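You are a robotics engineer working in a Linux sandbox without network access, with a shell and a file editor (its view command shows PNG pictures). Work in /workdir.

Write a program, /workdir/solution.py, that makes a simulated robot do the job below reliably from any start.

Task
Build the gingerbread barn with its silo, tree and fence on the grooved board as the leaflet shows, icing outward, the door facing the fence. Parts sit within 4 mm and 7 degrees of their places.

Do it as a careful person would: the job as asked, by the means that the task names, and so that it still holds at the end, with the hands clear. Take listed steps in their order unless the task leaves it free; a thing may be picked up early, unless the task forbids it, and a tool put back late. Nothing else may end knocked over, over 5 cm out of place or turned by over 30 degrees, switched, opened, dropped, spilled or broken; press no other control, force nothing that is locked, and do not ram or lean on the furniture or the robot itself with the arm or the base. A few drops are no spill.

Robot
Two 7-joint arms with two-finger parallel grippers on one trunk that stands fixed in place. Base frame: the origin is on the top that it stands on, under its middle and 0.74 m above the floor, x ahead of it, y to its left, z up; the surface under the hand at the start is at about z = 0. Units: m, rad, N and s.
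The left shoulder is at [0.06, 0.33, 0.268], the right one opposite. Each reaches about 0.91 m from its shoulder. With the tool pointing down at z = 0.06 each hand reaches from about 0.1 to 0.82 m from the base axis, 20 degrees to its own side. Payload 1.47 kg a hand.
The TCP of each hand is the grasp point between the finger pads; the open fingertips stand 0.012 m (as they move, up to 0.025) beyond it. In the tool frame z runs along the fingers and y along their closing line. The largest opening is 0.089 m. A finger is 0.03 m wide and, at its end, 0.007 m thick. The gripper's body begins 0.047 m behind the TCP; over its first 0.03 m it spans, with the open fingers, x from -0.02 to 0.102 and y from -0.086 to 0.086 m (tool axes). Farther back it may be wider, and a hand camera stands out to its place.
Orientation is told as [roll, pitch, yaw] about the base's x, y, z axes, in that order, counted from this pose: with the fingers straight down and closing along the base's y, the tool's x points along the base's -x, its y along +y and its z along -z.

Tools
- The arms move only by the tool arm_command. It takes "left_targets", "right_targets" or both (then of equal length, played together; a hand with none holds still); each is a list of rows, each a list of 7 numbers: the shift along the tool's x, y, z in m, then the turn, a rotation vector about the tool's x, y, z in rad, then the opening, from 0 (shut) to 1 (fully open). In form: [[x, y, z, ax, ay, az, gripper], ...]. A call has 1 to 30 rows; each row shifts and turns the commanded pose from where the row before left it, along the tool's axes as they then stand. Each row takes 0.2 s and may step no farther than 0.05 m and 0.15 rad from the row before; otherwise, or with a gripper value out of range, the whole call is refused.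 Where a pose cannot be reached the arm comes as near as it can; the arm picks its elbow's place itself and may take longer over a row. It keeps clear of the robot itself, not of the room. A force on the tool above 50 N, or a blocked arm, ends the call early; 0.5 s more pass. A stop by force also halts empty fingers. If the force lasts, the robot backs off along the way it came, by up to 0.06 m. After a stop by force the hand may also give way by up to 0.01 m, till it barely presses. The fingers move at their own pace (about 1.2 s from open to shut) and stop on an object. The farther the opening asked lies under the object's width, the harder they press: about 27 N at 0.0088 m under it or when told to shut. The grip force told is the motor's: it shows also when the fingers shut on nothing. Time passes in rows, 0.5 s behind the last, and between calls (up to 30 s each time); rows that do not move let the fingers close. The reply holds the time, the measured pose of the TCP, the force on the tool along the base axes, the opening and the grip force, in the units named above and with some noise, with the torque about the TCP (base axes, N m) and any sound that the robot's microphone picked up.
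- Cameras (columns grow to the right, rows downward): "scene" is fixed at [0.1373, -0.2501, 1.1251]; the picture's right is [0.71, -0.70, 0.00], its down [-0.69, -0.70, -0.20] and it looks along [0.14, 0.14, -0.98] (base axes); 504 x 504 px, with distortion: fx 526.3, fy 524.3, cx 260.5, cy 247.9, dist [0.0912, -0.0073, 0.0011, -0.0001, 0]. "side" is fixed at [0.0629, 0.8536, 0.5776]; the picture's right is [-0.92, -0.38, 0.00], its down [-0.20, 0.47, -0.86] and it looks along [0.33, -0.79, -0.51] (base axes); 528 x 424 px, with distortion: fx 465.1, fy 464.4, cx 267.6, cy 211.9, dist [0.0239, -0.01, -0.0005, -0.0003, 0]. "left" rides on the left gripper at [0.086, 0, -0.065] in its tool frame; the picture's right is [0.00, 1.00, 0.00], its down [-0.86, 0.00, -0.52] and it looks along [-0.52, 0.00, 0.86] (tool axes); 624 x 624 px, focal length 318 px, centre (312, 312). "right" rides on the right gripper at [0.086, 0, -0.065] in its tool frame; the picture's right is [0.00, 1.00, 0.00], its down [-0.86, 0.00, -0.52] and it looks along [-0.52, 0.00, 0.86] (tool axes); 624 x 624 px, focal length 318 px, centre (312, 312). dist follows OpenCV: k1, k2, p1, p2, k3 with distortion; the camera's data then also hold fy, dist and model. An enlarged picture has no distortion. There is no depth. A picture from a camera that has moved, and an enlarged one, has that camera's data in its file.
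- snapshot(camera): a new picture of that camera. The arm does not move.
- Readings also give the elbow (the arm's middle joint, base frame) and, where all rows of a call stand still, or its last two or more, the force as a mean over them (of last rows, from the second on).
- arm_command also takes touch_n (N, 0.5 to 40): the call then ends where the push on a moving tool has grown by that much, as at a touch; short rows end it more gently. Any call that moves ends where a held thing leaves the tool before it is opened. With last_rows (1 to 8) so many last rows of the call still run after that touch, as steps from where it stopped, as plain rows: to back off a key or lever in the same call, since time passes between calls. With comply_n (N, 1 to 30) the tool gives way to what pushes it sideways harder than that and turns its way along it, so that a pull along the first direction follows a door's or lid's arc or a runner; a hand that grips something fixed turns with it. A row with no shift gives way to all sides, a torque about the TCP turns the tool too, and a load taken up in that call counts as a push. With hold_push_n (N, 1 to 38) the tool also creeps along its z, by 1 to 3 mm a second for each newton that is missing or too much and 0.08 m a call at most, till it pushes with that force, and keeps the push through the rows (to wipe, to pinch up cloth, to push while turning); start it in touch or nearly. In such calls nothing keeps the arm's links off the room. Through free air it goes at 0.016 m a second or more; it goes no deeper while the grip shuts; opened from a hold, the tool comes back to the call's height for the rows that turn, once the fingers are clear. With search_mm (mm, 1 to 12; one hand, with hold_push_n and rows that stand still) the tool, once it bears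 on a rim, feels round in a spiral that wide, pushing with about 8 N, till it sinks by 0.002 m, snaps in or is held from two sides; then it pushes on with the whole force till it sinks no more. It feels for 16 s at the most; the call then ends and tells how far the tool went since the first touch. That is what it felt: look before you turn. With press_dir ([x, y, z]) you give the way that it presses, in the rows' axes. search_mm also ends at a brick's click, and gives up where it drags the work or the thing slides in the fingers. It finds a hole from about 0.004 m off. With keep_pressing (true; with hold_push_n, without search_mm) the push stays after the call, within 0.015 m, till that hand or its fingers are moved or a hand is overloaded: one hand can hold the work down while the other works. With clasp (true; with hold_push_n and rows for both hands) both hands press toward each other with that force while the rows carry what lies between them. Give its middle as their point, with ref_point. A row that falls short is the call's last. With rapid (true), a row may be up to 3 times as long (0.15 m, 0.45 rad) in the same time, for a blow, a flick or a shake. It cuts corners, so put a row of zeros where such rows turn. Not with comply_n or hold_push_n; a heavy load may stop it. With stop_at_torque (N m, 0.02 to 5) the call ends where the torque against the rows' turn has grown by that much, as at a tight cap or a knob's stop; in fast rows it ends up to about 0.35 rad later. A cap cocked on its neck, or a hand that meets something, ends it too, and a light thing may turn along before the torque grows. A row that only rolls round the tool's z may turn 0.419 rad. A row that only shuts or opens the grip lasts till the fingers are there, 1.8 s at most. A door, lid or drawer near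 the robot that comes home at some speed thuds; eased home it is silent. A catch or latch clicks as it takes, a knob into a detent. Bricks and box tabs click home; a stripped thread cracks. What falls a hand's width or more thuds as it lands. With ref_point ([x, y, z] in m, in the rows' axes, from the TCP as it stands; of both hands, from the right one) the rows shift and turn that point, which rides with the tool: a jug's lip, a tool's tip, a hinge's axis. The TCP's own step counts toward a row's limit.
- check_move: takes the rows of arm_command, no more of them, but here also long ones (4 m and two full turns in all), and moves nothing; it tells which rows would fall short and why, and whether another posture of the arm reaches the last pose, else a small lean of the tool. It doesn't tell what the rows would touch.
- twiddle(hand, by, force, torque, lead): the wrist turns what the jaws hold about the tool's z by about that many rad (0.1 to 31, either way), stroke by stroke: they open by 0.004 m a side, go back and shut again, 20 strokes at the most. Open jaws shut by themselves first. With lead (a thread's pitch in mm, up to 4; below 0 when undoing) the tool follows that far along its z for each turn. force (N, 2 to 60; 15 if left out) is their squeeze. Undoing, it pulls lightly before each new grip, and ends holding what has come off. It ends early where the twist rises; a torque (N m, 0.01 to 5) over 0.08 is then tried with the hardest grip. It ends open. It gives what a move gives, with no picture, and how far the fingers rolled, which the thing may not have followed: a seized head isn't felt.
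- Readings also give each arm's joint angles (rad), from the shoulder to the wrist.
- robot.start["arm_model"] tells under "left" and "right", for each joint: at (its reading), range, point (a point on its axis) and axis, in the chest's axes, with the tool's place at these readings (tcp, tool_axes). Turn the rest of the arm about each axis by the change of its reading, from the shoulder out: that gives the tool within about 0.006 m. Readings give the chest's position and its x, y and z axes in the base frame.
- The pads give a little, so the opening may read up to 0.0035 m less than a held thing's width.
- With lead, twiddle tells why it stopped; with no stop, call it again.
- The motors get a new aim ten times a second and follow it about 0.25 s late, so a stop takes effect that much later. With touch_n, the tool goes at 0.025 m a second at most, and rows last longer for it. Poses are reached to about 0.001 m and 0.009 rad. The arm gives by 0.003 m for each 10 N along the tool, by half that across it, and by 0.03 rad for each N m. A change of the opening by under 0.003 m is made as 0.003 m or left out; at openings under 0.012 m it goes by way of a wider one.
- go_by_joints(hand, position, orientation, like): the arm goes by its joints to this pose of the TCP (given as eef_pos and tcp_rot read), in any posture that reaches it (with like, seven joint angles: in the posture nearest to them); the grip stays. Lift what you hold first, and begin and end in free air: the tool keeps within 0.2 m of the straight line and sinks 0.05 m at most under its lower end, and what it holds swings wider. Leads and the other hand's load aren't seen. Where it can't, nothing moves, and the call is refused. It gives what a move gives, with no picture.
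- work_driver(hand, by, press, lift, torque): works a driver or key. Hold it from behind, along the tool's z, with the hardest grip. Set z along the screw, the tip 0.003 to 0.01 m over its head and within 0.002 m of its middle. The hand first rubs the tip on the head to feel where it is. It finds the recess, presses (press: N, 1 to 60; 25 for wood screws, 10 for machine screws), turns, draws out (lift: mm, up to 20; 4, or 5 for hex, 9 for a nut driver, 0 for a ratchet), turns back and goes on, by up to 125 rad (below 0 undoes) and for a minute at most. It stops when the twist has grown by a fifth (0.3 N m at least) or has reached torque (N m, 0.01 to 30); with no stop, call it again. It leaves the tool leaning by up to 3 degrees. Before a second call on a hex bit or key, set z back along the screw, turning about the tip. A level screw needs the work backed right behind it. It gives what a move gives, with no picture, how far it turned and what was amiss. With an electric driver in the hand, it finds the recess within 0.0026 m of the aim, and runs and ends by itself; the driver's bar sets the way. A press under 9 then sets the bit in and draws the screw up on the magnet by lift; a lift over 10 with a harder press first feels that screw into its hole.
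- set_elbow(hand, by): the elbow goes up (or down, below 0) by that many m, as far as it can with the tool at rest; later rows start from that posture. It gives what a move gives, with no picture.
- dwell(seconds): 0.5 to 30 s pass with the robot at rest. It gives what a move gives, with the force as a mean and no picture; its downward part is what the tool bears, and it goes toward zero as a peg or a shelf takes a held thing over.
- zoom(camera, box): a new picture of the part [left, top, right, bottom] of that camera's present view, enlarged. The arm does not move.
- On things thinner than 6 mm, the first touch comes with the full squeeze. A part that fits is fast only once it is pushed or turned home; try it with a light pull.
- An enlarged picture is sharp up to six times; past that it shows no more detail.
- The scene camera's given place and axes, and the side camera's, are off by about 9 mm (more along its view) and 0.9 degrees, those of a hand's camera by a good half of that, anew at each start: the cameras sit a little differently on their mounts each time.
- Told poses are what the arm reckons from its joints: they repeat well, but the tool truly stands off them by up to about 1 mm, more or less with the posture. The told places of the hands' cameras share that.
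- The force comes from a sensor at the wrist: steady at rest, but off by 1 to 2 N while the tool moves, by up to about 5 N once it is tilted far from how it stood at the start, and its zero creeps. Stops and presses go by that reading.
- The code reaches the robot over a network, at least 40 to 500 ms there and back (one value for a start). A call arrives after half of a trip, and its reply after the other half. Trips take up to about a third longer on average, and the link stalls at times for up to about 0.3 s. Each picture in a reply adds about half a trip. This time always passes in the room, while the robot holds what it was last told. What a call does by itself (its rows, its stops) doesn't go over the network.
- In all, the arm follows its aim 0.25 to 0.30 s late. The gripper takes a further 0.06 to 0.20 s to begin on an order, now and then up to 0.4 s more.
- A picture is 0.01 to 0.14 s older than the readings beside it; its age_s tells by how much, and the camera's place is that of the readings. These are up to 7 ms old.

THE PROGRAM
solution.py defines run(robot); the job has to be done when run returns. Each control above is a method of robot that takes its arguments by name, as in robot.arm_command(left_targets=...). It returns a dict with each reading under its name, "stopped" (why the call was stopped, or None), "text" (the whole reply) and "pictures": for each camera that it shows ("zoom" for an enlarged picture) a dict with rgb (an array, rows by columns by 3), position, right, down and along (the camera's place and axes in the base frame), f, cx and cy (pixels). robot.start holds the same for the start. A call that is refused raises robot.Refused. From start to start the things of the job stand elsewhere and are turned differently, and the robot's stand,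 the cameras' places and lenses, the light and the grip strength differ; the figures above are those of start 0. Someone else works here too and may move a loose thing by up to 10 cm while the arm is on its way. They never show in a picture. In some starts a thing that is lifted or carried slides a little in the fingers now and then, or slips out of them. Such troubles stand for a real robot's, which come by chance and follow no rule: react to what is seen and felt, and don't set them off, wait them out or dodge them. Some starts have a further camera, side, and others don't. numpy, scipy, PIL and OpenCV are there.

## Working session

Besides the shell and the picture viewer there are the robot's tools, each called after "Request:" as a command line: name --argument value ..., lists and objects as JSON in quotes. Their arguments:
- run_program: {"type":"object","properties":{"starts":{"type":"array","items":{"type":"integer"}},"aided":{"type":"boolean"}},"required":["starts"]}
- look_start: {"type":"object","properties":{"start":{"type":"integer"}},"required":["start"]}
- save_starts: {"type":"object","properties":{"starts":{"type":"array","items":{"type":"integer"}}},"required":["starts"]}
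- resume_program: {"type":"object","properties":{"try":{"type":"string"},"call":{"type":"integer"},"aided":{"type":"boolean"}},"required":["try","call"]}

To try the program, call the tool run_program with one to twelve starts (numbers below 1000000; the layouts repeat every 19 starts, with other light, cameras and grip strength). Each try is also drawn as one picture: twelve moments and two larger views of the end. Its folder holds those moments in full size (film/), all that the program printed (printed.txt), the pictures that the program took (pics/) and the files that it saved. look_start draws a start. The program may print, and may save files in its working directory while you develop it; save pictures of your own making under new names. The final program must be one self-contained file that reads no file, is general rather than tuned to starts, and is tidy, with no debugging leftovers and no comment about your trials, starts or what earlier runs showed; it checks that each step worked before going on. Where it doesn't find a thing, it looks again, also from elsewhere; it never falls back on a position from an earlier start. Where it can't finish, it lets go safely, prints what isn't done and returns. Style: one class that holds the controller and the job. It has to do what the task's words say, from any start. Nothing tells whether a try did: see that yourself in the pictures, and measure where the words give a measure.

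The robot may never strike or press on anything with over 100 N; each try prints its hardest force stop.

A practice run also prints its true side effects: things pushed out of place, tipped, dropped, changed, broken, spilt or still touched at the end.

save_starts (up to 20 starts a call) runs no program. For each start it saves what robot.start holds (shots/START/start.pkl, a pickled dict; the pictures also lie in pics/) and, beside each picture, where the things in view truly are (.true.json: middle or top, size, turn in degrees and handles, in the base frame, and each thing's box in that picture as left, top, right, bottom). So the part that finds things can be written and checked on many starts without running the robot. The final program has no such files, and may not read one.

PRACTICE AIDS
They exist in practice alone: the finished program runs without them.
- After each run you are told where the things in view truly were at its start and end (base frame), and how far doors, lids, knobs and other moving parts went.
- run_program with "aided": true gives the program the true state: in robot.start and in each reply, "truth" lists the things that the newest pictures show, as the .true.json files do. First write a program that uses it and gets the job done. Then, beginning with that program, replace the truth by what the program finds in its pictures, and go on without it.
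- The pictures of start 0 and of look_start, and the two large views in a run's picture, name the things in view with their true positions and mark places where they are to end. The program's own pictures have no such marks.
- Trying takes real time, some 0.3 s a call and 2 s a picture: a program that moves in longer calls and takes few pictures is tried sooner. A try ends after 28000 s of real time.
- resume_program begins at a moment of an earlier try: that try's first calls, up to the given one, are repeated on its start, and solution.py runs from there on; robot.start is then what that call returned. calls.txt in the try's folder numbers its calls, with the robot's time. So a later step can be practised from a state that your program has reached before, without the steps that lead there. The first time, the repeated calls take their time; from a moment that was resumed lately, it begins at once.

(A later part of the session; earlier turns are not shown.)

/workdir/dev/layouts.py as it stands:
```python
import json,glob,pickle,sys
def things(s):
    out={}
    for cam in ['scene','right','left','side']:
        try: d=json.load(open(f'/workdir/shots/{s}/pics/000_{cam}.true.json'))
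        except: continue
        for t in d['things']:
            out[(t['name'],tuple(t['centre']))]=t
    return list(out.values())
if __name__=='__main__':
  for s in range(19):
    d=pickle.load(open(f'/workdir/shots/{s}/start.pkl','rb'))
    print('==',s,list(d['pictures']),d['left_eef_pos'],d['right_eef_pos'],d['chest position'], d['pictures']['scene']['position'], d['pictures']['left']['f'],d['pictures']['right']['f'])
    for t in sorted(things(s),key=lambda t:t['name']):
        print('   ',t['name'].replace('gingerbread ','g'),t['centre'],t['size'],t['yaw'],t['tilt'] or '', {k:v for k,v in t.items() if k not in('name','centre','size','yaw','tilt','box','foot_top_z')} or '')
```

```bash
cd /workdir; ls dev; cat dev/mk.sh; cat dev/ed.py; cat dev/dry.py
```

```text
__pycache__
base.py
cal0.pkl
chk.py
chroma.py
debug.py
drawlay.py
dry.py
ed.py
fitboard.py
fitparts.py
kin.py
kin2.txt
layouts.py
main.py
main_v1.py
main_v2.py
mk.sh
mont.py
p.sh
r2.py
r3.py
rect.py
replay.py
show.py
surv.py
vis.py
x1.py
x_acc.py
x_grip.py
x_grip2.py
x_grip3.py
#!/bin/bash
# mk.sh MODE [extra file]
cd /workdir; cat dev/main.py dev/debug.py $2 > solution.py; echo "MODE = $1" >> solution.py; python3 -m py_compile solution.py
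"""Small helpers for editing dev/main.py."""
P='/workdir/dev/main.py'
class S: s=open(P).read()
def sub(a,b,new):
    i=S.s.index(a); j=S.s.index(b,i+1); S.s=S.s[:i]+new+S.s[j:]
def rep(a,new):
    assert S.s.count(a)==1,(S.s.count(a),a); S.s=S.s.replace(a,new)
def save():
    compile(S.s,P,'exec'); open(P,'w').write(S.s); print(S.s.count('\n'),'lines')
"""Offline dry run of the planner with a kinematic stand-in for the arms."""
import sys,os; sys.path.insert(0,'/workdir/dev'); os.chdir('/tmp')
exec(open('/workdir/dev/main.py').read()+open('/workdir/dev/debug.py').read())
exec("class K:\n"+open('/workdir/dev/kin2.txt').read())
from layouts import things
class Fake:
    Refused=KeyError
    def __init__(s,n): s.start=pickle.load(open(f'/workdir/shots/{n}/start.pkl','rb')); s.n=0
class Dry(K,BarnBuilder):
    out=[]
    def note(self,*w):
        if w[0]=='plan': self.out.append(f"{w[1][:4]}:{w[2][0]}{w[3] or ''}/{w[4]:.1f}"+(f"@{w[5]:.0f}" if w[5] else ''))
    def follow(self,hand,poses):
        q=np.array(self.readings[hand+'_joint angles']); last=self.tool(hand)
        for row in self.rows(hand,poses,0.08,0.4):
            last=last@frame(row[:3],row[3:6])
            q=q*[1,1,0.8,1,1,1,1]
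            q=self.joints_for(hand,last,q)
            if q is None: self.why='ik'; return None
            skin=apply(last,self.hand_model(30).skin[::4])
            for c,r in [(b,0.065) for b in self.shoulder.values()]+[(np.array([-0.03,0]),0.05)]:
                if ((norm(skin[:,:2]-c,axis=1)<r)&(skin[:,2]<0.4)).any(): self.why='base'; return None
        return q
    def can_reach(self,hand,poses): self.robot.n+=1; return self.follow(hand,poses) is not None
    def move(self,hand,poses,*a,**k):
        q=self.follow(hand,poses)
        if q is None: raise Trouble('move '+self.why)
        self.readings[hand+'_joint angles']=q; self.readings[hand+'_eef_pos']=poses[-1][:3,3]
        self.readings[hand+'_tcp_rot']=Rotation.from_matrix((poses[-1]@inv(TOOL_DOWN))[:3,:3]).as_euler('xyz')
    def fly(self,hand,az,r,h,w):
        self.climb(hand)
        p=self.post(hand,az,r,h,w); q=self.joints_for(hand,p,np.array([-SIDES[hand]*az,-0.3,0,1.8,0,1.3,SIDES[hand]*(w-np.pi)]))
        if q is None: self.out.append('nofly'); return False
        self.Q.append(q)
        self.readings[hand+'_joint angles']=q; self.readings[hand+'_eef_pos']=p[:3,3]; self.readings[hand+'_tcp_rot']=[0,0,heading(p)]
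        return True
    Q=[]
    def look(self,hand,*a): self.looks+=1; return 1
    def adjust_mount(self,hand,views): self.out.append(f"cal{len(views)}")
    def pick(self,hand,part,grasp):
        self.travel(hand,part.pose@grasp.pose@spot(z=-80)); self.move(hand,[part.pose@grasp.pose]); part.held=inv(grasp.pose); part.pose=part.base=None; self.load[hand]=part; part.grasp=grasp
        self.move(hand,[frame(0.02*UP)@self.tool(hand)])
    def place(self,hand,seat):
        part=self.load[hand]; g=self.where(seat)@inv(part.held); self.travel(hand,self.hover(g,seat)); self.move(hand,[g])
        part.pose,part.base=self.where(seat),seat.base; part.seat=seat if seat.base is self.board else None
    def set_opening(self,*a): pass
    def inspect(self,*a): return True
    def refine(self,*a): return True
for n in map(int,sys.argv[1:]) if sys.argv[1:] else range(19):
    b=Dry(Fake(n)); b.out=[]; b.looks=0; t0=time.time()
    from_truth(b,things(n))
    for t in b.things: t.read=True
    try:
        for h in HANDS: b.climb(h)
        for h in HANDS: b.calibrate(h)
        for name in ORDER:
            for part in [t for t in b.things if t.name==name]: b.install(part)
    except Trouble as e: b.out.append('!!'+str(e))
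    print(n,' '.join(b.out),f"({b.robot.n} checks, {time.time()-t0:.0f}s)",flush=True)

Q=np.array(Dry.Q); print(Q.min(0),Q.max(0),Q.mean(0))
```

```bash
cd /workdir; sed -n 1,480p dev/main.py
```

```text
"""Builds the gingerbread barn with its silo, tree and fence on the grooved board."""
from itertools import product
from types import SimpleNamespace

import cv2
import numpy as np
from numpy.linalg import inv, norm
from scipy.ndimage import binary_dilation, binary_opening, grey_closing, maximum_filter1d
from scipy.spatial.transform import Rotation

MM = 0.001
DEG = np.pi / 180
UP = np.array([0.0, 0.0, 1.0])
HANDS = ("left", "right")
TOOL_DOWN = np.diag([-1.0, 1.0, -1.0, 1.0])
FULL_OPENING = 0.0889
CLEAR_HEIGHT, FLYING_HEIGHT = 0.145, 0.43
SIDES = {"left": 1, "right": -1}
MAP_ORIGIN, MAP_SIZE, MAP_CELL = np.array([-0.2, -0.9]), (100, 180), 0.01
CELLS = np.moveaxis(np.indices(MAP_SIZE), 0, 2) * MAP_CELL + MAP_ORIGIN
LOOKOUTS = ((-55, 0.30, 55), (-68, 0.36, 325), (-45, 0.44, 215), (-10, 0.42, 180), (25, 0.40, 215), (30, 0.28, 325),
            (84, 0.36, 180))
MAST = np.array([-0.08, 0])
WOOD = np.array([0.175, 0.32])

# The kit, in mm. Places are in the board's frame: x to the right, y to the back.
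FLOOR = 8
BARN = (-38, 24)
GABLE_OFFSET, WALL_OFFSET = 47.25, 41.75
SILO_PLACE, TREE_PLACE, FENCE_PLACE = (74.1, 46), (76.3, -40.2), (-38, -72.3)
PEAK, PITCH = 98, 40 * DEG
RACK_FLOOR, RACK_SLOTS = 6, (-52, 0, 52)
SETBACKS = 10
ORDER = ("gable", "window gable", "door gable", "wall", "roof", "stick", "silo", "dome", "fence", "tree")
PLATES = ("gable", "wall", "tree")
HOLDERS = {"gable": "rack", "wall": "rack", "tree": "rack", "fence": "rack", "stick": "rest"}
EDGE_GRIPS = {"wall": ((0, 33, 0), (0, 23, 0), (5, 28, 90)), "fence": ((0, 29, 0), (0, 9, 0), (5, 19, 90)),
              "tree": ((0, 32, 0),), "gable": ((28, 32, 70),)}
ICING = {"door gable": ("icing", (-25, -5, 14), (25, 0, 56)), "window gable": ("green", (-18, -5, 34), (18, 0, 70)),
         "wall": ("icing", (-33, -5, 23), (33, 0, 50)), "fence": ("icing", (-33, -5, 12), (33, 5, 38)),
         "roof": ("icing", (-35, -60, 6), (35, 60, 8)), "silo": ("icing", (-20, -20, 15), (20, 20, 82))}
KIT = ("board", "rack", "rack", "rest", "stick", "gable", "gable", "wall", "wall", "tree", "fence", "dome", "roof", "roof",
       "silo")


def unit(vectors):
    return vectors / np.maximum(norm(vectors, axis=-1, keepdims=True), 1e-12)


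def ramp(value, zero, one):
    return np.clip((value - zero) / (one - zero), 0, 1)


def wrap(angle):
    return (angle + np.pi) % (2 * np.pi) - np.pi


def frame(place=(0, 0, 0), turn=(0, 0, 0)):
    """A 4 x 4 pose from a place and a rotation vector."""
    pose = np.eye(4)
    pose[:3, :3] = cv2.Rodrigues(np.array(turn, float))[0]
    pose[:3, 3] = place
    return pose


def spot(x=0, y=0, z=0, yaw=0, pitch=0):
    """A pose from a place in mm, a turn about z and then one about the new y."""
    return frame(np.array([x, y, z]) * MM, yaw * UP) @ frame(turn=(0, pitch, 0))


def turn_of(pose):
    return Rotation.from_matrix(pose[:3, :3]).as_rotvec()


def apply(pose, points):
    return np.asarray(points) @ pose[:3, :3].T + pose[:3, 3]


def heading(pose):
    return np.arctan2(-pose[0, 1], pose[1, 1])


def circle(radius, z, middle=(0, 0), corners=24):
    angles = np.arange(corners) * 2 * np.pi / corners
    return np.c_[middle[0] + radius * np.cos(angles), middle[1] + radius * np.sin(angles), np.full(corners, z)]


def block(x0, x1, y0, y1, z0, z1):
    return [[(x0, y0, z), (x1, y0, z), (x1, y1, z), (x0, y1, z)] for z in (z0, z1)]


def biscuit(outline):
    return [[(x, y, z) for x, z in outline] for y in (-3.5, 3.5)]


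def turned(profile):
    return [(circle(*low), circle(*high)) for low, high in zip(profile, profile[1:])]


def kerb(middle, inner, outer):
    (x, y), (a, b), (c, d) = middle, inner, outer
    return [block(x + x0, x + x1, y + y0, y + y1, FLOOR, 20)
            for x0, x1, y0, y1 in ((-c, c, b, d), (-c, c, -d, -b), (-c, -a, -b, b), (a, c, -b, b))]


def make_shape(solids, paints, bevel=0.0, spacing=2.0):
    """A union of convex solids, each given by its two end faces in mm, with points along its edges."""
    paints = [paints] * len(solids) if isinstance(paints, str) else paints
    planes, samples, corners, facets = [], [], [], []
    for ends, paint in zip(solids, paints):
        low, high = np.array(ends, float) * MM
        count = len(low)
        cap = np.cross(low[1] - low[0], low[2] - low[1])
        normals = unit(np.vstack([np.cross(np.roll(low, -1, 0) - low, high - low), cap, cap]))
        anchors = np.vstack([low, low[0], high[0]])
        normals *= np.sign(((anchors - (low + high).mean(0) / 2) * normals).sum(1))[:, None]
        planes.append(np.c_[normals, -(normals * anchors).sum(1)])
        corners += [low, high]
        for i in range(count):
            j = (i + 1) % count
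            facets += [((low[i], low[j], high[j]), normals[i]), ((low[i], high[j], high[i]), normals[i]),
                       ((low[0], low[i], low[j]), normals[count]), ((high[0], high[i], high[j]), normals[count + 1])]
            for a, b, face, side in ((low[i], low[j], count, i), (high[i], high[j], count + 1, i),
                                     (low[j], high[j], i, j)):
                steps = max(1, int(norm(b - a) / (spacing * MM)))
                samples += [(a + (k + 0.5) / steps * (b - a), unit(b - a), normals[face], normals[side], paint)
                            for k in range(steps)]
    shape = SimpleNamespace(planes=np.vstack(planes), starts=np.cumsum([0] + [len(p) for p in planes[:-1]]),
                            corners=np.vstack(corners), bevel=bevel * MM, paint=paints[0])
    points, along, first, second, paint = (np.array(column) for column in zip(*samples))
    exposed = np.minimum(gap(shape, points + 5e-4 * first - 2e-4 * second),
                         gap(shape, points + 5e-4 * second - 2e-4 * first)) > -1e-5
    keep = exposed | ((first * second).sum(1) > 0.7) | ((paint == "red") & (gap(shape, points + 5e-4 * second) > 1e-4))
    shape.points, shape.along, shape.paints = points[keep], along[keep], paint[keep]
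    shape.first, shape.second = first[keep], second[keep]
    shape.skin = np.vstack([shape.points, shape.corners])
    shape.middle = (shape.corners.min(0) + shape.corners.max(0)) / 2
    shape.radius = norm(shape.corners - shape.middle, axis=1).max()
    shape.solids = [np.vstack(ends) * MM for ends in solids]
    patches, normals = scatter(*map(np.array, zip(*facets)), 400)
    bare = gap(shape, patches + 0.001 * normals) > 0
    shape.patches, shape.normals = patches[bare], normals[bare]
    dots, normals = scatter(*map(np.array, zip(*facets)), 4000)
    inland = (gap(shape, dots + 0.001 * normals) > 0) & (gap(shape, dots - 0.003 * normals) < -0.0025)
    shape.dots, shape.dot_normals = dots[inland], normals[inland]
    return shape


def scatter(triangles, normals, count):
    """Points spread evenly over triangles, with their normals."""
    areas = np.cumsum(norm(np.cross(*np.diff(triangles, axis=1).transpose(1, 0, 2)), axis=1))
    index = np.arange(count) + 0.5
    chosen = np.searchsorted(areas, index / count * areas[-1])
    a, b = np.sqrt(index * 0.7548777 % 1), index * 0.5698403 % 1
    return np.einsum("ij,ijk->ik", np.c_[1 - a, a * (1 - b), a * b], triangles[chosen]), normals[chosen]


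def resting(shape, attitude):
    """The pose in which a shape, turned like this, lies on z = 0 with its middle over the origin."""
    middle = apply(attitude, shape.middle)
    return frame((-middle[0], -middle[1], -apply(attitude, shape.corners)[:, 2].min())) @ attitude


def gap(shape, points):
    """How far each point lies outside the shape; below zero inside."""
    depths = points @ shape.planes[:, :3].T + shape.planes[:, 3]
    return np.maximum.reduceat(depths, shape.starts, axis=1).min(1)


def blocked(shape, points, eye, slack=3e-4):
    """Whether the shape cuts the line from each point to the eye."""
    near = points @ shape.planes[:, :3].T + shape.planes[:, 3] + slack
    fall = near - (shape.planes[:, :3] @ eye + shape.planes[:, 3] + slack)
    fall[np.abs(fall) < 1e-12] = 1e-12
    cut = near / fall
    enter = np.maximum.reduceat(np.where(fall > 0, cut, 0), shape.starts, axis=1)
    leave = np.minimum.reduceat(np.where(fall < 0, cut, 1), shape.starts, axis=1)
    return (np.maximum(enter, 0) < np.minimum(leave, 1)).any(1)


def fingertip(opening):
    """How far the fingertips stand beyond the TCP at an opening, both in mm."""
    return 24.7 - (opening / 2 - 9) ** 2 / 99


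def hand_shape(opening):
    """The gripper with its camera and wrist in the tool frame, at an opening in mm."""
    half, tip = opening / 2, fingertip(opening)
    knuckle = [(half, tip - 39), (half + 13, tip - 39), (54 + 0.38 * opening, -38 - 0.35 * opening), (40, -95)]
    solids = [[block(-23, 23, -51, 51, -47, 0)[0], block(-38, 38, -51, 51, -160, 0)[0]],
              block(-57, -30, -15, 15, -125, -80), [circle(55, z, corners=8) for z in (-160, -280)]]
    for s in (-1, 1):
        solids += [block(-15.5, 15.5, s * half, s * (half + 7), tip - 40, tip),
                   block(-9, 9, s * (half + 7), s * (half + 13), tip - 40, tip - 8),
                   [[(x, s * y, z) for y, z in knuckle] for x in (-14, 14)]]
    return solids


def kit_shapes():
    """Every kind of thing in the kit. Plates stand on z = 0 with their iced face toward -y."""
    down, out = np.array([np.cos(PITCH), -np.sin(PITCH)]), np.array([np.sin(PITCH), np.cos(PITCH)])
    eave, shoulder = np.array([0, PEAK]) + 71 * down, (45, PEAK - 45 * np.tan(PITCH))
    gable = [biscuit([(-45, 0), (45, 0), shoulder, (0, PEAK), (-45, shoulder[1])])]
    for piece in ([(45, 38.3), (56.2, 42.3), eave, shoulder],
                  [(56.2, 42.3), eave + 7 * out + 5.5 * down, eave + 7 * out, eave]):
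        gable += [biscuit([(s * x, z) for x, z in piece]) for s in (-1, 1)]
    tree = [block(-10, 10, -3.5, 3.5, 0, 17.5), biscuit([(-14.2, 55.6), (14.2, 55.6), (0, 77)])]
    tree += [biscuit([(-a, low), (a, low), (b, high), (-b, high)])
             for a, low, b, high in ((27.4, 17.5, 11.5, 37.5), (21.4, 37.5, 6.8, 55.6))]
    board = [block(-115, 115, -92, 92, 0, FLOOR - 0.6),
             block(BARN[0] - 37.5, BARN[0] + 37.5, BARN[1] - 43, BARN[1] + 43, FLOOR, 20)]
    board += kerb(BARN, (46, 51.5), (49.4, 55)) + kerb(TREE_PLACE, (10.75, 4.25), (14.3, 7.7))
    board += kerb(FENCE_PLACE, (35, 4.25), (38.3, 7.7))
    rims = [(circle(19.5, z, SILO_PLACE), circle(24.3, z, SILO_PLACE)) for z in (FLOOR, 20)]
    board += [[(inner[i - 1], outer[i - 1], outer[i], inner[i]) for inner, outer in rims] for i in range(24)]
    rack = [block(-49.7, 49.7, -68, 68, 0, RACK_FLOOR)]
    rack += [block(-50, 50, y + s * 4.5, y + s * 10.8, RACK_FLOOR, 18) for y in RACK_SLOTS for s in (-1, 1)]
    rest = [block(-18, 18, -40, 40, 0, 5)]
    rest += [block(s * 6.2, s * 18, t * 30, t * 40, 5, 19.2) for s in (-1, 1) for t in (-1, 1)]
    dome = turned([(19.8, 6.8), (20.1, 14), (18.6, 20), (15.5, 25), (10.8, 28.5), (3, 30.2)])
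    return {
        "board": make_shape(board, "white"),
        "rack": make_shape(rack, "blue", 0.8),
        "rest": make_shape(rest, "blue", 0.8),
        "gable": make_shape(gable, "biscuit", 0.8),
        "wall": make_shape([block(-42.75, 42.75, -3.5, 3.5, 0, 56.1)], "biscuit", 0.8),
        "fence": make_shape([block(-34, 34, -3.5, 3.5, 0, 38.1)], "biscuit", 0.8),
        "tree": make_shape(tree, "biscuit", 0.8),
        "roof": make_shape([block(-34.6, 34.6, -59.1, 59.1, 0, 6.7)] + turned([(10, 6.7), (9.6, 19), (6.8, 23.5)]),
                           ["biscuit", "red", "red"], 0.5),
        "stick": make_shape([[circle(6.05, y)[:, [0, 2, 1]] for y in (-55.4, 55.4)]], "white"),
        "silo": make_shape(turned([(19.1, 0), (19.1, 86.3)]), "biscuit"),
        "dome": make_shape(dome + turned([(9, 0), (9, 6.8)]), "red"),
    }


class Trouble(Exception):
    """A step that did not go as meant."""


class BarnBuilder:
    """Drives both arms, keeps a model of the kit up to date from the cameras, and does the job."""

    def __init__(self, robot):
        self.robot = robot
        self.readings = dict(robot.start)
        chest = np.array(robot.start["chest position"])
        self.shoulder = {h: (chest + robot.start["arm_model"][h]["point"][0])[:2] for h in HANDS}
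        self.grip = {h: 1.0 for h in HANDS}
        self.load = {h: None for h in HANDS}
        self.nominal_mount = frame((0.086, 0, -0.065), (0, -31.15 * DEG, 0)) @ frame(turn=90 * DEG * UP)
        self.mount = {h: self.nominal_mount for h in HANDS}
        self.calibrated = set()
        self.cast = {camera: self.colour_cast(picture) for camera, picture in robot.start["pictures"].items()}
        self.shapes = kit_shapes()
        self.hand_shapes = {}
        self.things = [SimpleNamespace(name=kind, kind=kind, shape=self.shapes[kind], pose=None, base=None, seat=None,
                                       lost=False, read=False, held=None, taken=None, down=None, slide=0, grasp=None,
                                       stays=[], tried=[])
                       for kind in KIT]
        self.board = self.things[0]
        self.heights = np.zeros(MAP_SIZE)

    # ------------------------------------------------------------------ motion

    def tool(self, hand):
        pose = frame(self.readings[hand + "_eef_pos"])
        pose[:3, :3] = Rotation.from_euler("xyz", self.readings[hand + "_tcp_rot"]).as_matrix()
        return pose @ TOOL_DOWN

    def opening(self, hand):
        return self.readings[hand + "_opening"] / MM

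    def hand_model(self, opening):
        """The hand's shape for sight lines, and points on it and on its camera for clearances."""
        key = int(round(opening))
        if key not in self.hand_shapes:
            shape = make_shape(hand_shape(key), "black", spacing=6)
            camera = make_shape([block(75, 108, -14, 14, -102, -66)], "black", spacing=6)
            shape.skin = np.vstack([shape.skin, camera.skin])
            self.hand_shapes[key] = shape
        return self.hand_shapes[key]

    def rows(self, hand, poses, step=0.04, swing=0.14, start=None):
        """Rows that take the tool from where it stands through the poses."""
        rows, last = [], self.tool(hand) if start is None else start
        for pose in poses:
            shift, turn = pose[:3, 3] - last[:3, 3], turn_of(inv(last) @ pose)
            count = max(1, int(np.ceil(max(norm(shift) / step, norm(turn) / swing))))
            for k in range(count):
                axes = (last @ frame(turn=turn * k / count))[:3, :3]
                rows.append([*map(float, axes.T @ shift / count), *map(float, turn / count), self.grip[hand]])
            last = pose
        return rows

    def send(self, hand, rows, **options):
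        """Plays rows; tells why they were stopped, or None."""
        for first in range(0, len(rows), 30):
            reply = self.robot.arm_command(**{hand + "_targets": rows[first:first + 30]}, **options)
            self.readings.update(reply)
            if reply["stopped"]:
                return reply["stopped"]
        return None

    def still(self, hand, count):
        return [[0.0] * 6 + [self.grip[hand]]] * count

    def move(self, hand, poses, step=0.04, **options):
        """Moves through the poses and comes to rest; raises Trouble unless the last one is reached."""
        for way in (poses, poses[-1:]):
            stopped = self.send(hand, self.rows(hand, way, step) + self.still(hand, 2), **options)
            miss = inv(poses[-1]) @ self.tool(hand)
            if not stopped and norm(miss[:3, 3]) < 0.003 and norm(turn_of(miss)) < 0.03:
                return
            if stopped or norm(miss[:3, 3]) > 0.03:
                break
        raise Trouble(f"the {hand} hand did not arrive ({stopped or 'out of reach'})")

    def set_opening(self, hand, opening):
        self.grip[hand] = float(np.clip(opening * MM / FULL_OPENING, 0, 1))
        self.send(hand, self.still(hand, 1))
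        self.send(hand, self.still(hand, 2))

    def azimuth(self, hand, pose):
        x, y = pose[:2, 3] - self.shoulder[hand]
        return np.arctan2(y, x)

    def wrist(self, hand):
        """The tool's heading against the arm's, counted from the wrist's one end stop to the other."""
        rough = np.pi + self.readings[hand + "_joint angles"][6] * SIDES[hand]
        tool = self.tool(hand)
        return rough + wrap(heading(tool) - self.azimuth(hand, tool) - rough)

    def post(self, hand, azimuth, radius, height, wrist):
        """A pose with the fingers down, by the arm's azimuth and reach and the wrist's angle."""
        return frame((*self.shoulder[hand], height), azimuth * UP) @ frame((radius, 0, 0), wrist * UP) @ TOOL_DOWN

    def post_over(self, hand, pose):
        """Azimuth, radius, height and wrist angle of the high post from which a pose is best come to."""
        wrist_pose = pose @ spot(z=-247)
        azimuth = self.azimuth(hand, wrist_pose)
        radius = np.clip(norm(wrist_pose[:2, 3] - self.shoulder[hand]), 0.3, 0.45)
        return azimuth, radius, FLYING_HEIGHT, np.clip((heading(pose) - azimuth) % (2 * np.pi), 0.2, 2 * np.pi - 0.2)

    def headroom(self, points):
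        """How far the lowest of the points stays above whatever stands about besides the kit."""
        cells = np.clip(np.round((points[:, :2] - MAP_ORIGIN) / MAP_CELL), 0, np.array(MAP_SIZE) - 1).astype(int)
        heights = self.heights[cells[:, 0], cells[:, 1]]
        return np.where(heights > 0, points[:, 2] - heights, 1).min()

    def raised(self, pose, skin):
        """The pose lifted clear of the kit: upward, or back along the tool where it leans away from a near base."""
        rise = max(0, CLEAR_HEIGHT - apply(pose, skin)[:, 2].min())
        outward = min((pose[:2, 3] - base for base in self.shoulder.values()), key=norm)
        leans_away = norm(outward) < 0.24 and pose[:2, 2] @ unit(outward) < -0.15
        return frame(rise * (pose[:3, 2] / pose[2, 2] if leans_away else UP)) @ pose

    def route(self, hand, start, goal, wrist, cargo=None):
        """Poses up, across and down, round the arm's own base and the way that the wrist can turn."""
        skin = self.hand_model(40).skin if cargo is None else np.vstack([self.hand_model(40).skin, cargo])
        ends = [self.raised(pose, skin) for pose in (start, goal)]
        wanted = (heading(goal) - self.azimuth(hand, ends[1])) % (2 * np.pi)
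        choices = [w for w in wanted + 2 * np.pi * np.array([-1, 0, 1]) if -0.2 < w < 2 * np.pi + 0.2]
        final = min(choices, key=lambda w: abs(w - wrist))
        first = wrist + wrap(self.azimuth(hand, start) - self.azimuth(hand, ends[0]))
        yaws = (first + self.azimuth(hand, ends[0]), final + self.azimuth(hand, ends[1]))
        tilts = [frame(turn=-yaw * UP) @ frame(turn=turn_of(pose)) for yaw, pose in zip(yaws, ends)]
        radii = [norm(pose[:2, 3] - self.shoulder[hand]) for pose in ends]
        heights = [pose[2, 3] for pose in ends]
        poses = [ends[0]]
        for t in np.linspace(0, 1, 9)[1:]:
            outward = (1 - t) * ends[0][:2, 3] + t * ends[1][:2, 3] - self.shoulder[hand]
            least = min(0.28, radii[0] + 0.8 * t, radii[1] + 0.8 * (1 - t))
            climb = min(1, 2 * t) if heights[1] > heights[0] else max(0, 2 * t - 1)
            place = np.append(self.shoulder[hand] + unit(outward) * max(norm(outward), least),
                              (1 - climb) * heights[0] + climb * heights[1])
            share = np.clip(t * 1.6 - 0.3, 0, 1) if min(radii) < 0.25 else t
            lean = tilts[0] @ frame(turn=share * turn_of(inv(tilts[0]) @ tilts[1]))
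            poses.append(frame(place, (yaws[0] + share * (yaws[1] - yaws[0])) * UP) @ lean)
        rises = np.array([max(0, 0.025 - self.headroom(apply(pose, skin))) for pose in poses])
        rises = maximum_filter1d(rises, 3)
        return [frame(rise * UP) @ pose for rise, pose in zip(rises, poses)] + [goal], final

    def can_reach(self, hand, poses):
        try:
            reply = self.robot.check_move(**{hand + "_targets": self.rows(hand, poses, 4, 4)})
        except self.robot.Refused:
            return False
        return "fall short" not in reply["text"]

    def cargo(self, hand):
        load = self.load[hand]
        return None if load is None else apply(load.held, load.shape.corners)

    def climb(self, hand):
        """Takes the hand up to where nothing stands in its way."""
        tool = self.tool(hand)
        if tool[2, 3] > FLYING_HEIGHT - 0.02:
            return
        wrist = np.clip(self.wrist(hand), 0.2, 2 * np.pi - 0.2)
        goal = self.post(hand, *self.post_over(hand, tool)[:3], wrist)
        way = self.route(hand, tool, goal, self.wrist(hand), self.cargo(hand))[0]
        if not self.can_reach(hand, way):
            way = [way[0], way[0] @ spot(z=-60)]
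        self.move(hand, way)

    def fly(self, hand, azimuth, radius, height, wrist):
        """Goes by the joints to a high post and comes there with the elbow upright; tells whether it could."""
        self.climb(hand)
        start = self.azimuth(hand, self.tool(hand))
        for stop in np.linspace(start, azimuth, 2 + int(abs(azimuth - start) / 1.2))[1:]:
            pose = self.post(hand, stop, radius, height, wrist)
            like = [-SIDES[hand] * stop, -0.3, 0, 1.8, 0, 1.3, SIDES[hand] * (wrist - np.pi)]
            try:
                reply = self.robot.go_by_joints(hand=hand, position=pose[:3, 3].tolist(), like=[*map(float, like)],
                                                orientation=[0.0, 0.0, float(heading(pose))])
            except self.robot.Refused as refusal:
                self.note("refused", refusal)
                return False
            self.readings.update(reply)
            if reply["stopped"]:
                raise Trouble(f"the {hand} hand did not arrive ({reply['stopped']})")
        return True

    def way_to(self, hand, goal):
        """A way to the goal that the arm can follow, or None; for a far goal the hand first flies over it."""
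        near = abs(self.azimuth(hand, goal) - self.azimuth(hand, self.tool(hand))) < 0.5
        for flying in (False, True) if near or self.load[hand] else (True,):
            if not flying or self.fly(hand, *self.post_over(hand, goal)):
                way = self.route(hand, self.tool(hand), goal, self.wrist(hand), self.cargo(hand))[0]
                if self.can_reach(hand, way):
                    return way
        return None

    def travel(self, hand, goal):
        way = self.way_to(hand, goal)
        if way is None:
            raise Trouble(f"the {hand} hand finds no way")
        self.move(hand, way)

    def park(self, hand):
        """Swings the arm out to its own side, high above everything."""
        post = SIDES[hand] * 84 * DEG, 0.42, 0.48, np.pi
        if norm(self.tool(hand) - self.post(hand, *post)) > 0.1 and not self.fly(hand, *post):
            raise Trouble(f"the {hand} arm cannot get out of the way")

    def make_room(self, hand):
        self.park(HANDS[1 - HANDS.index(hand)])

    # ------------------------------------------------------------------ seeing

    @staticmethod
    def chroma(rgb):
        """How much redder than green, and how much greener than blue, each pixel is."""
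        return -np.diff(np.log(rgb.astype(np.float32) + 8), axis=2)

    def colour_cast(self, picture):
        """The camera's tint, judged by the wood of the table."""
        tints = self.chroma(cv2.blur(picture["rgb"], (5, 5))).reshape(-1, 2) - WOOD
        return np.median(np.vstack([tints[(np.abs(tints) < (0.1, 0.15)).all(1)], np.zeros((999, 2))]), axis=0)

    def make_view(self, camera, picture, pose):
        """A picture with its camera and with maps of how much each pixel looks like each material."""
        rgb = cv2.GaussianBlur(picture["rgb"].astype(np.float32), (0, 0), 0.8)
        warm, yellow = np.moveaxis(self.chroma(rgb) - self.cast[camera].astype(np.float32), 2, 0)
        maps = {"biscuit": ramp(warm - 0.1 * yellow, 0.2, 0.33) * ramp(warm - 0.5 * yellow, 0.6, 0.4),
                "red": ramp(warm - 0.5 * yellow, 0.4, 0.7),
                "blue": ramp(warm + yellow, -0.1, -0.3),
                "green": ramp(warm, 0.05, -0.1) * ramp(yellow, 0.25, 0.45),
                "icing": ramp(np.hypot(warm, yellow), 0.45, 0.25) * ramp(rgb.min(2), 35, 70),
                "white": rgb.min(2) / 255}
        return SimpleNamespace(pose=pose, f=picture["f"], centre=np.array([picture["cx"], picture["cy"]]) - 0.5,
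                               rgb=rgb, warm=warm, yellow=yellow, maps=maps, size=np.array(rgb.shape[1::-1]), hand=None)

    def project(self, view, points):
        local = (points - view.pose[:3, 3]) @ view.pose[:3, :3]
        return local[..., :2] / np.maximum(local[..., 2:], 1e-3) * view.f + view.centre

    def look(self, hand, points=None, margin=0.012):
        """A picture from a hand's camera, enlarged on the points if there are any."""
```

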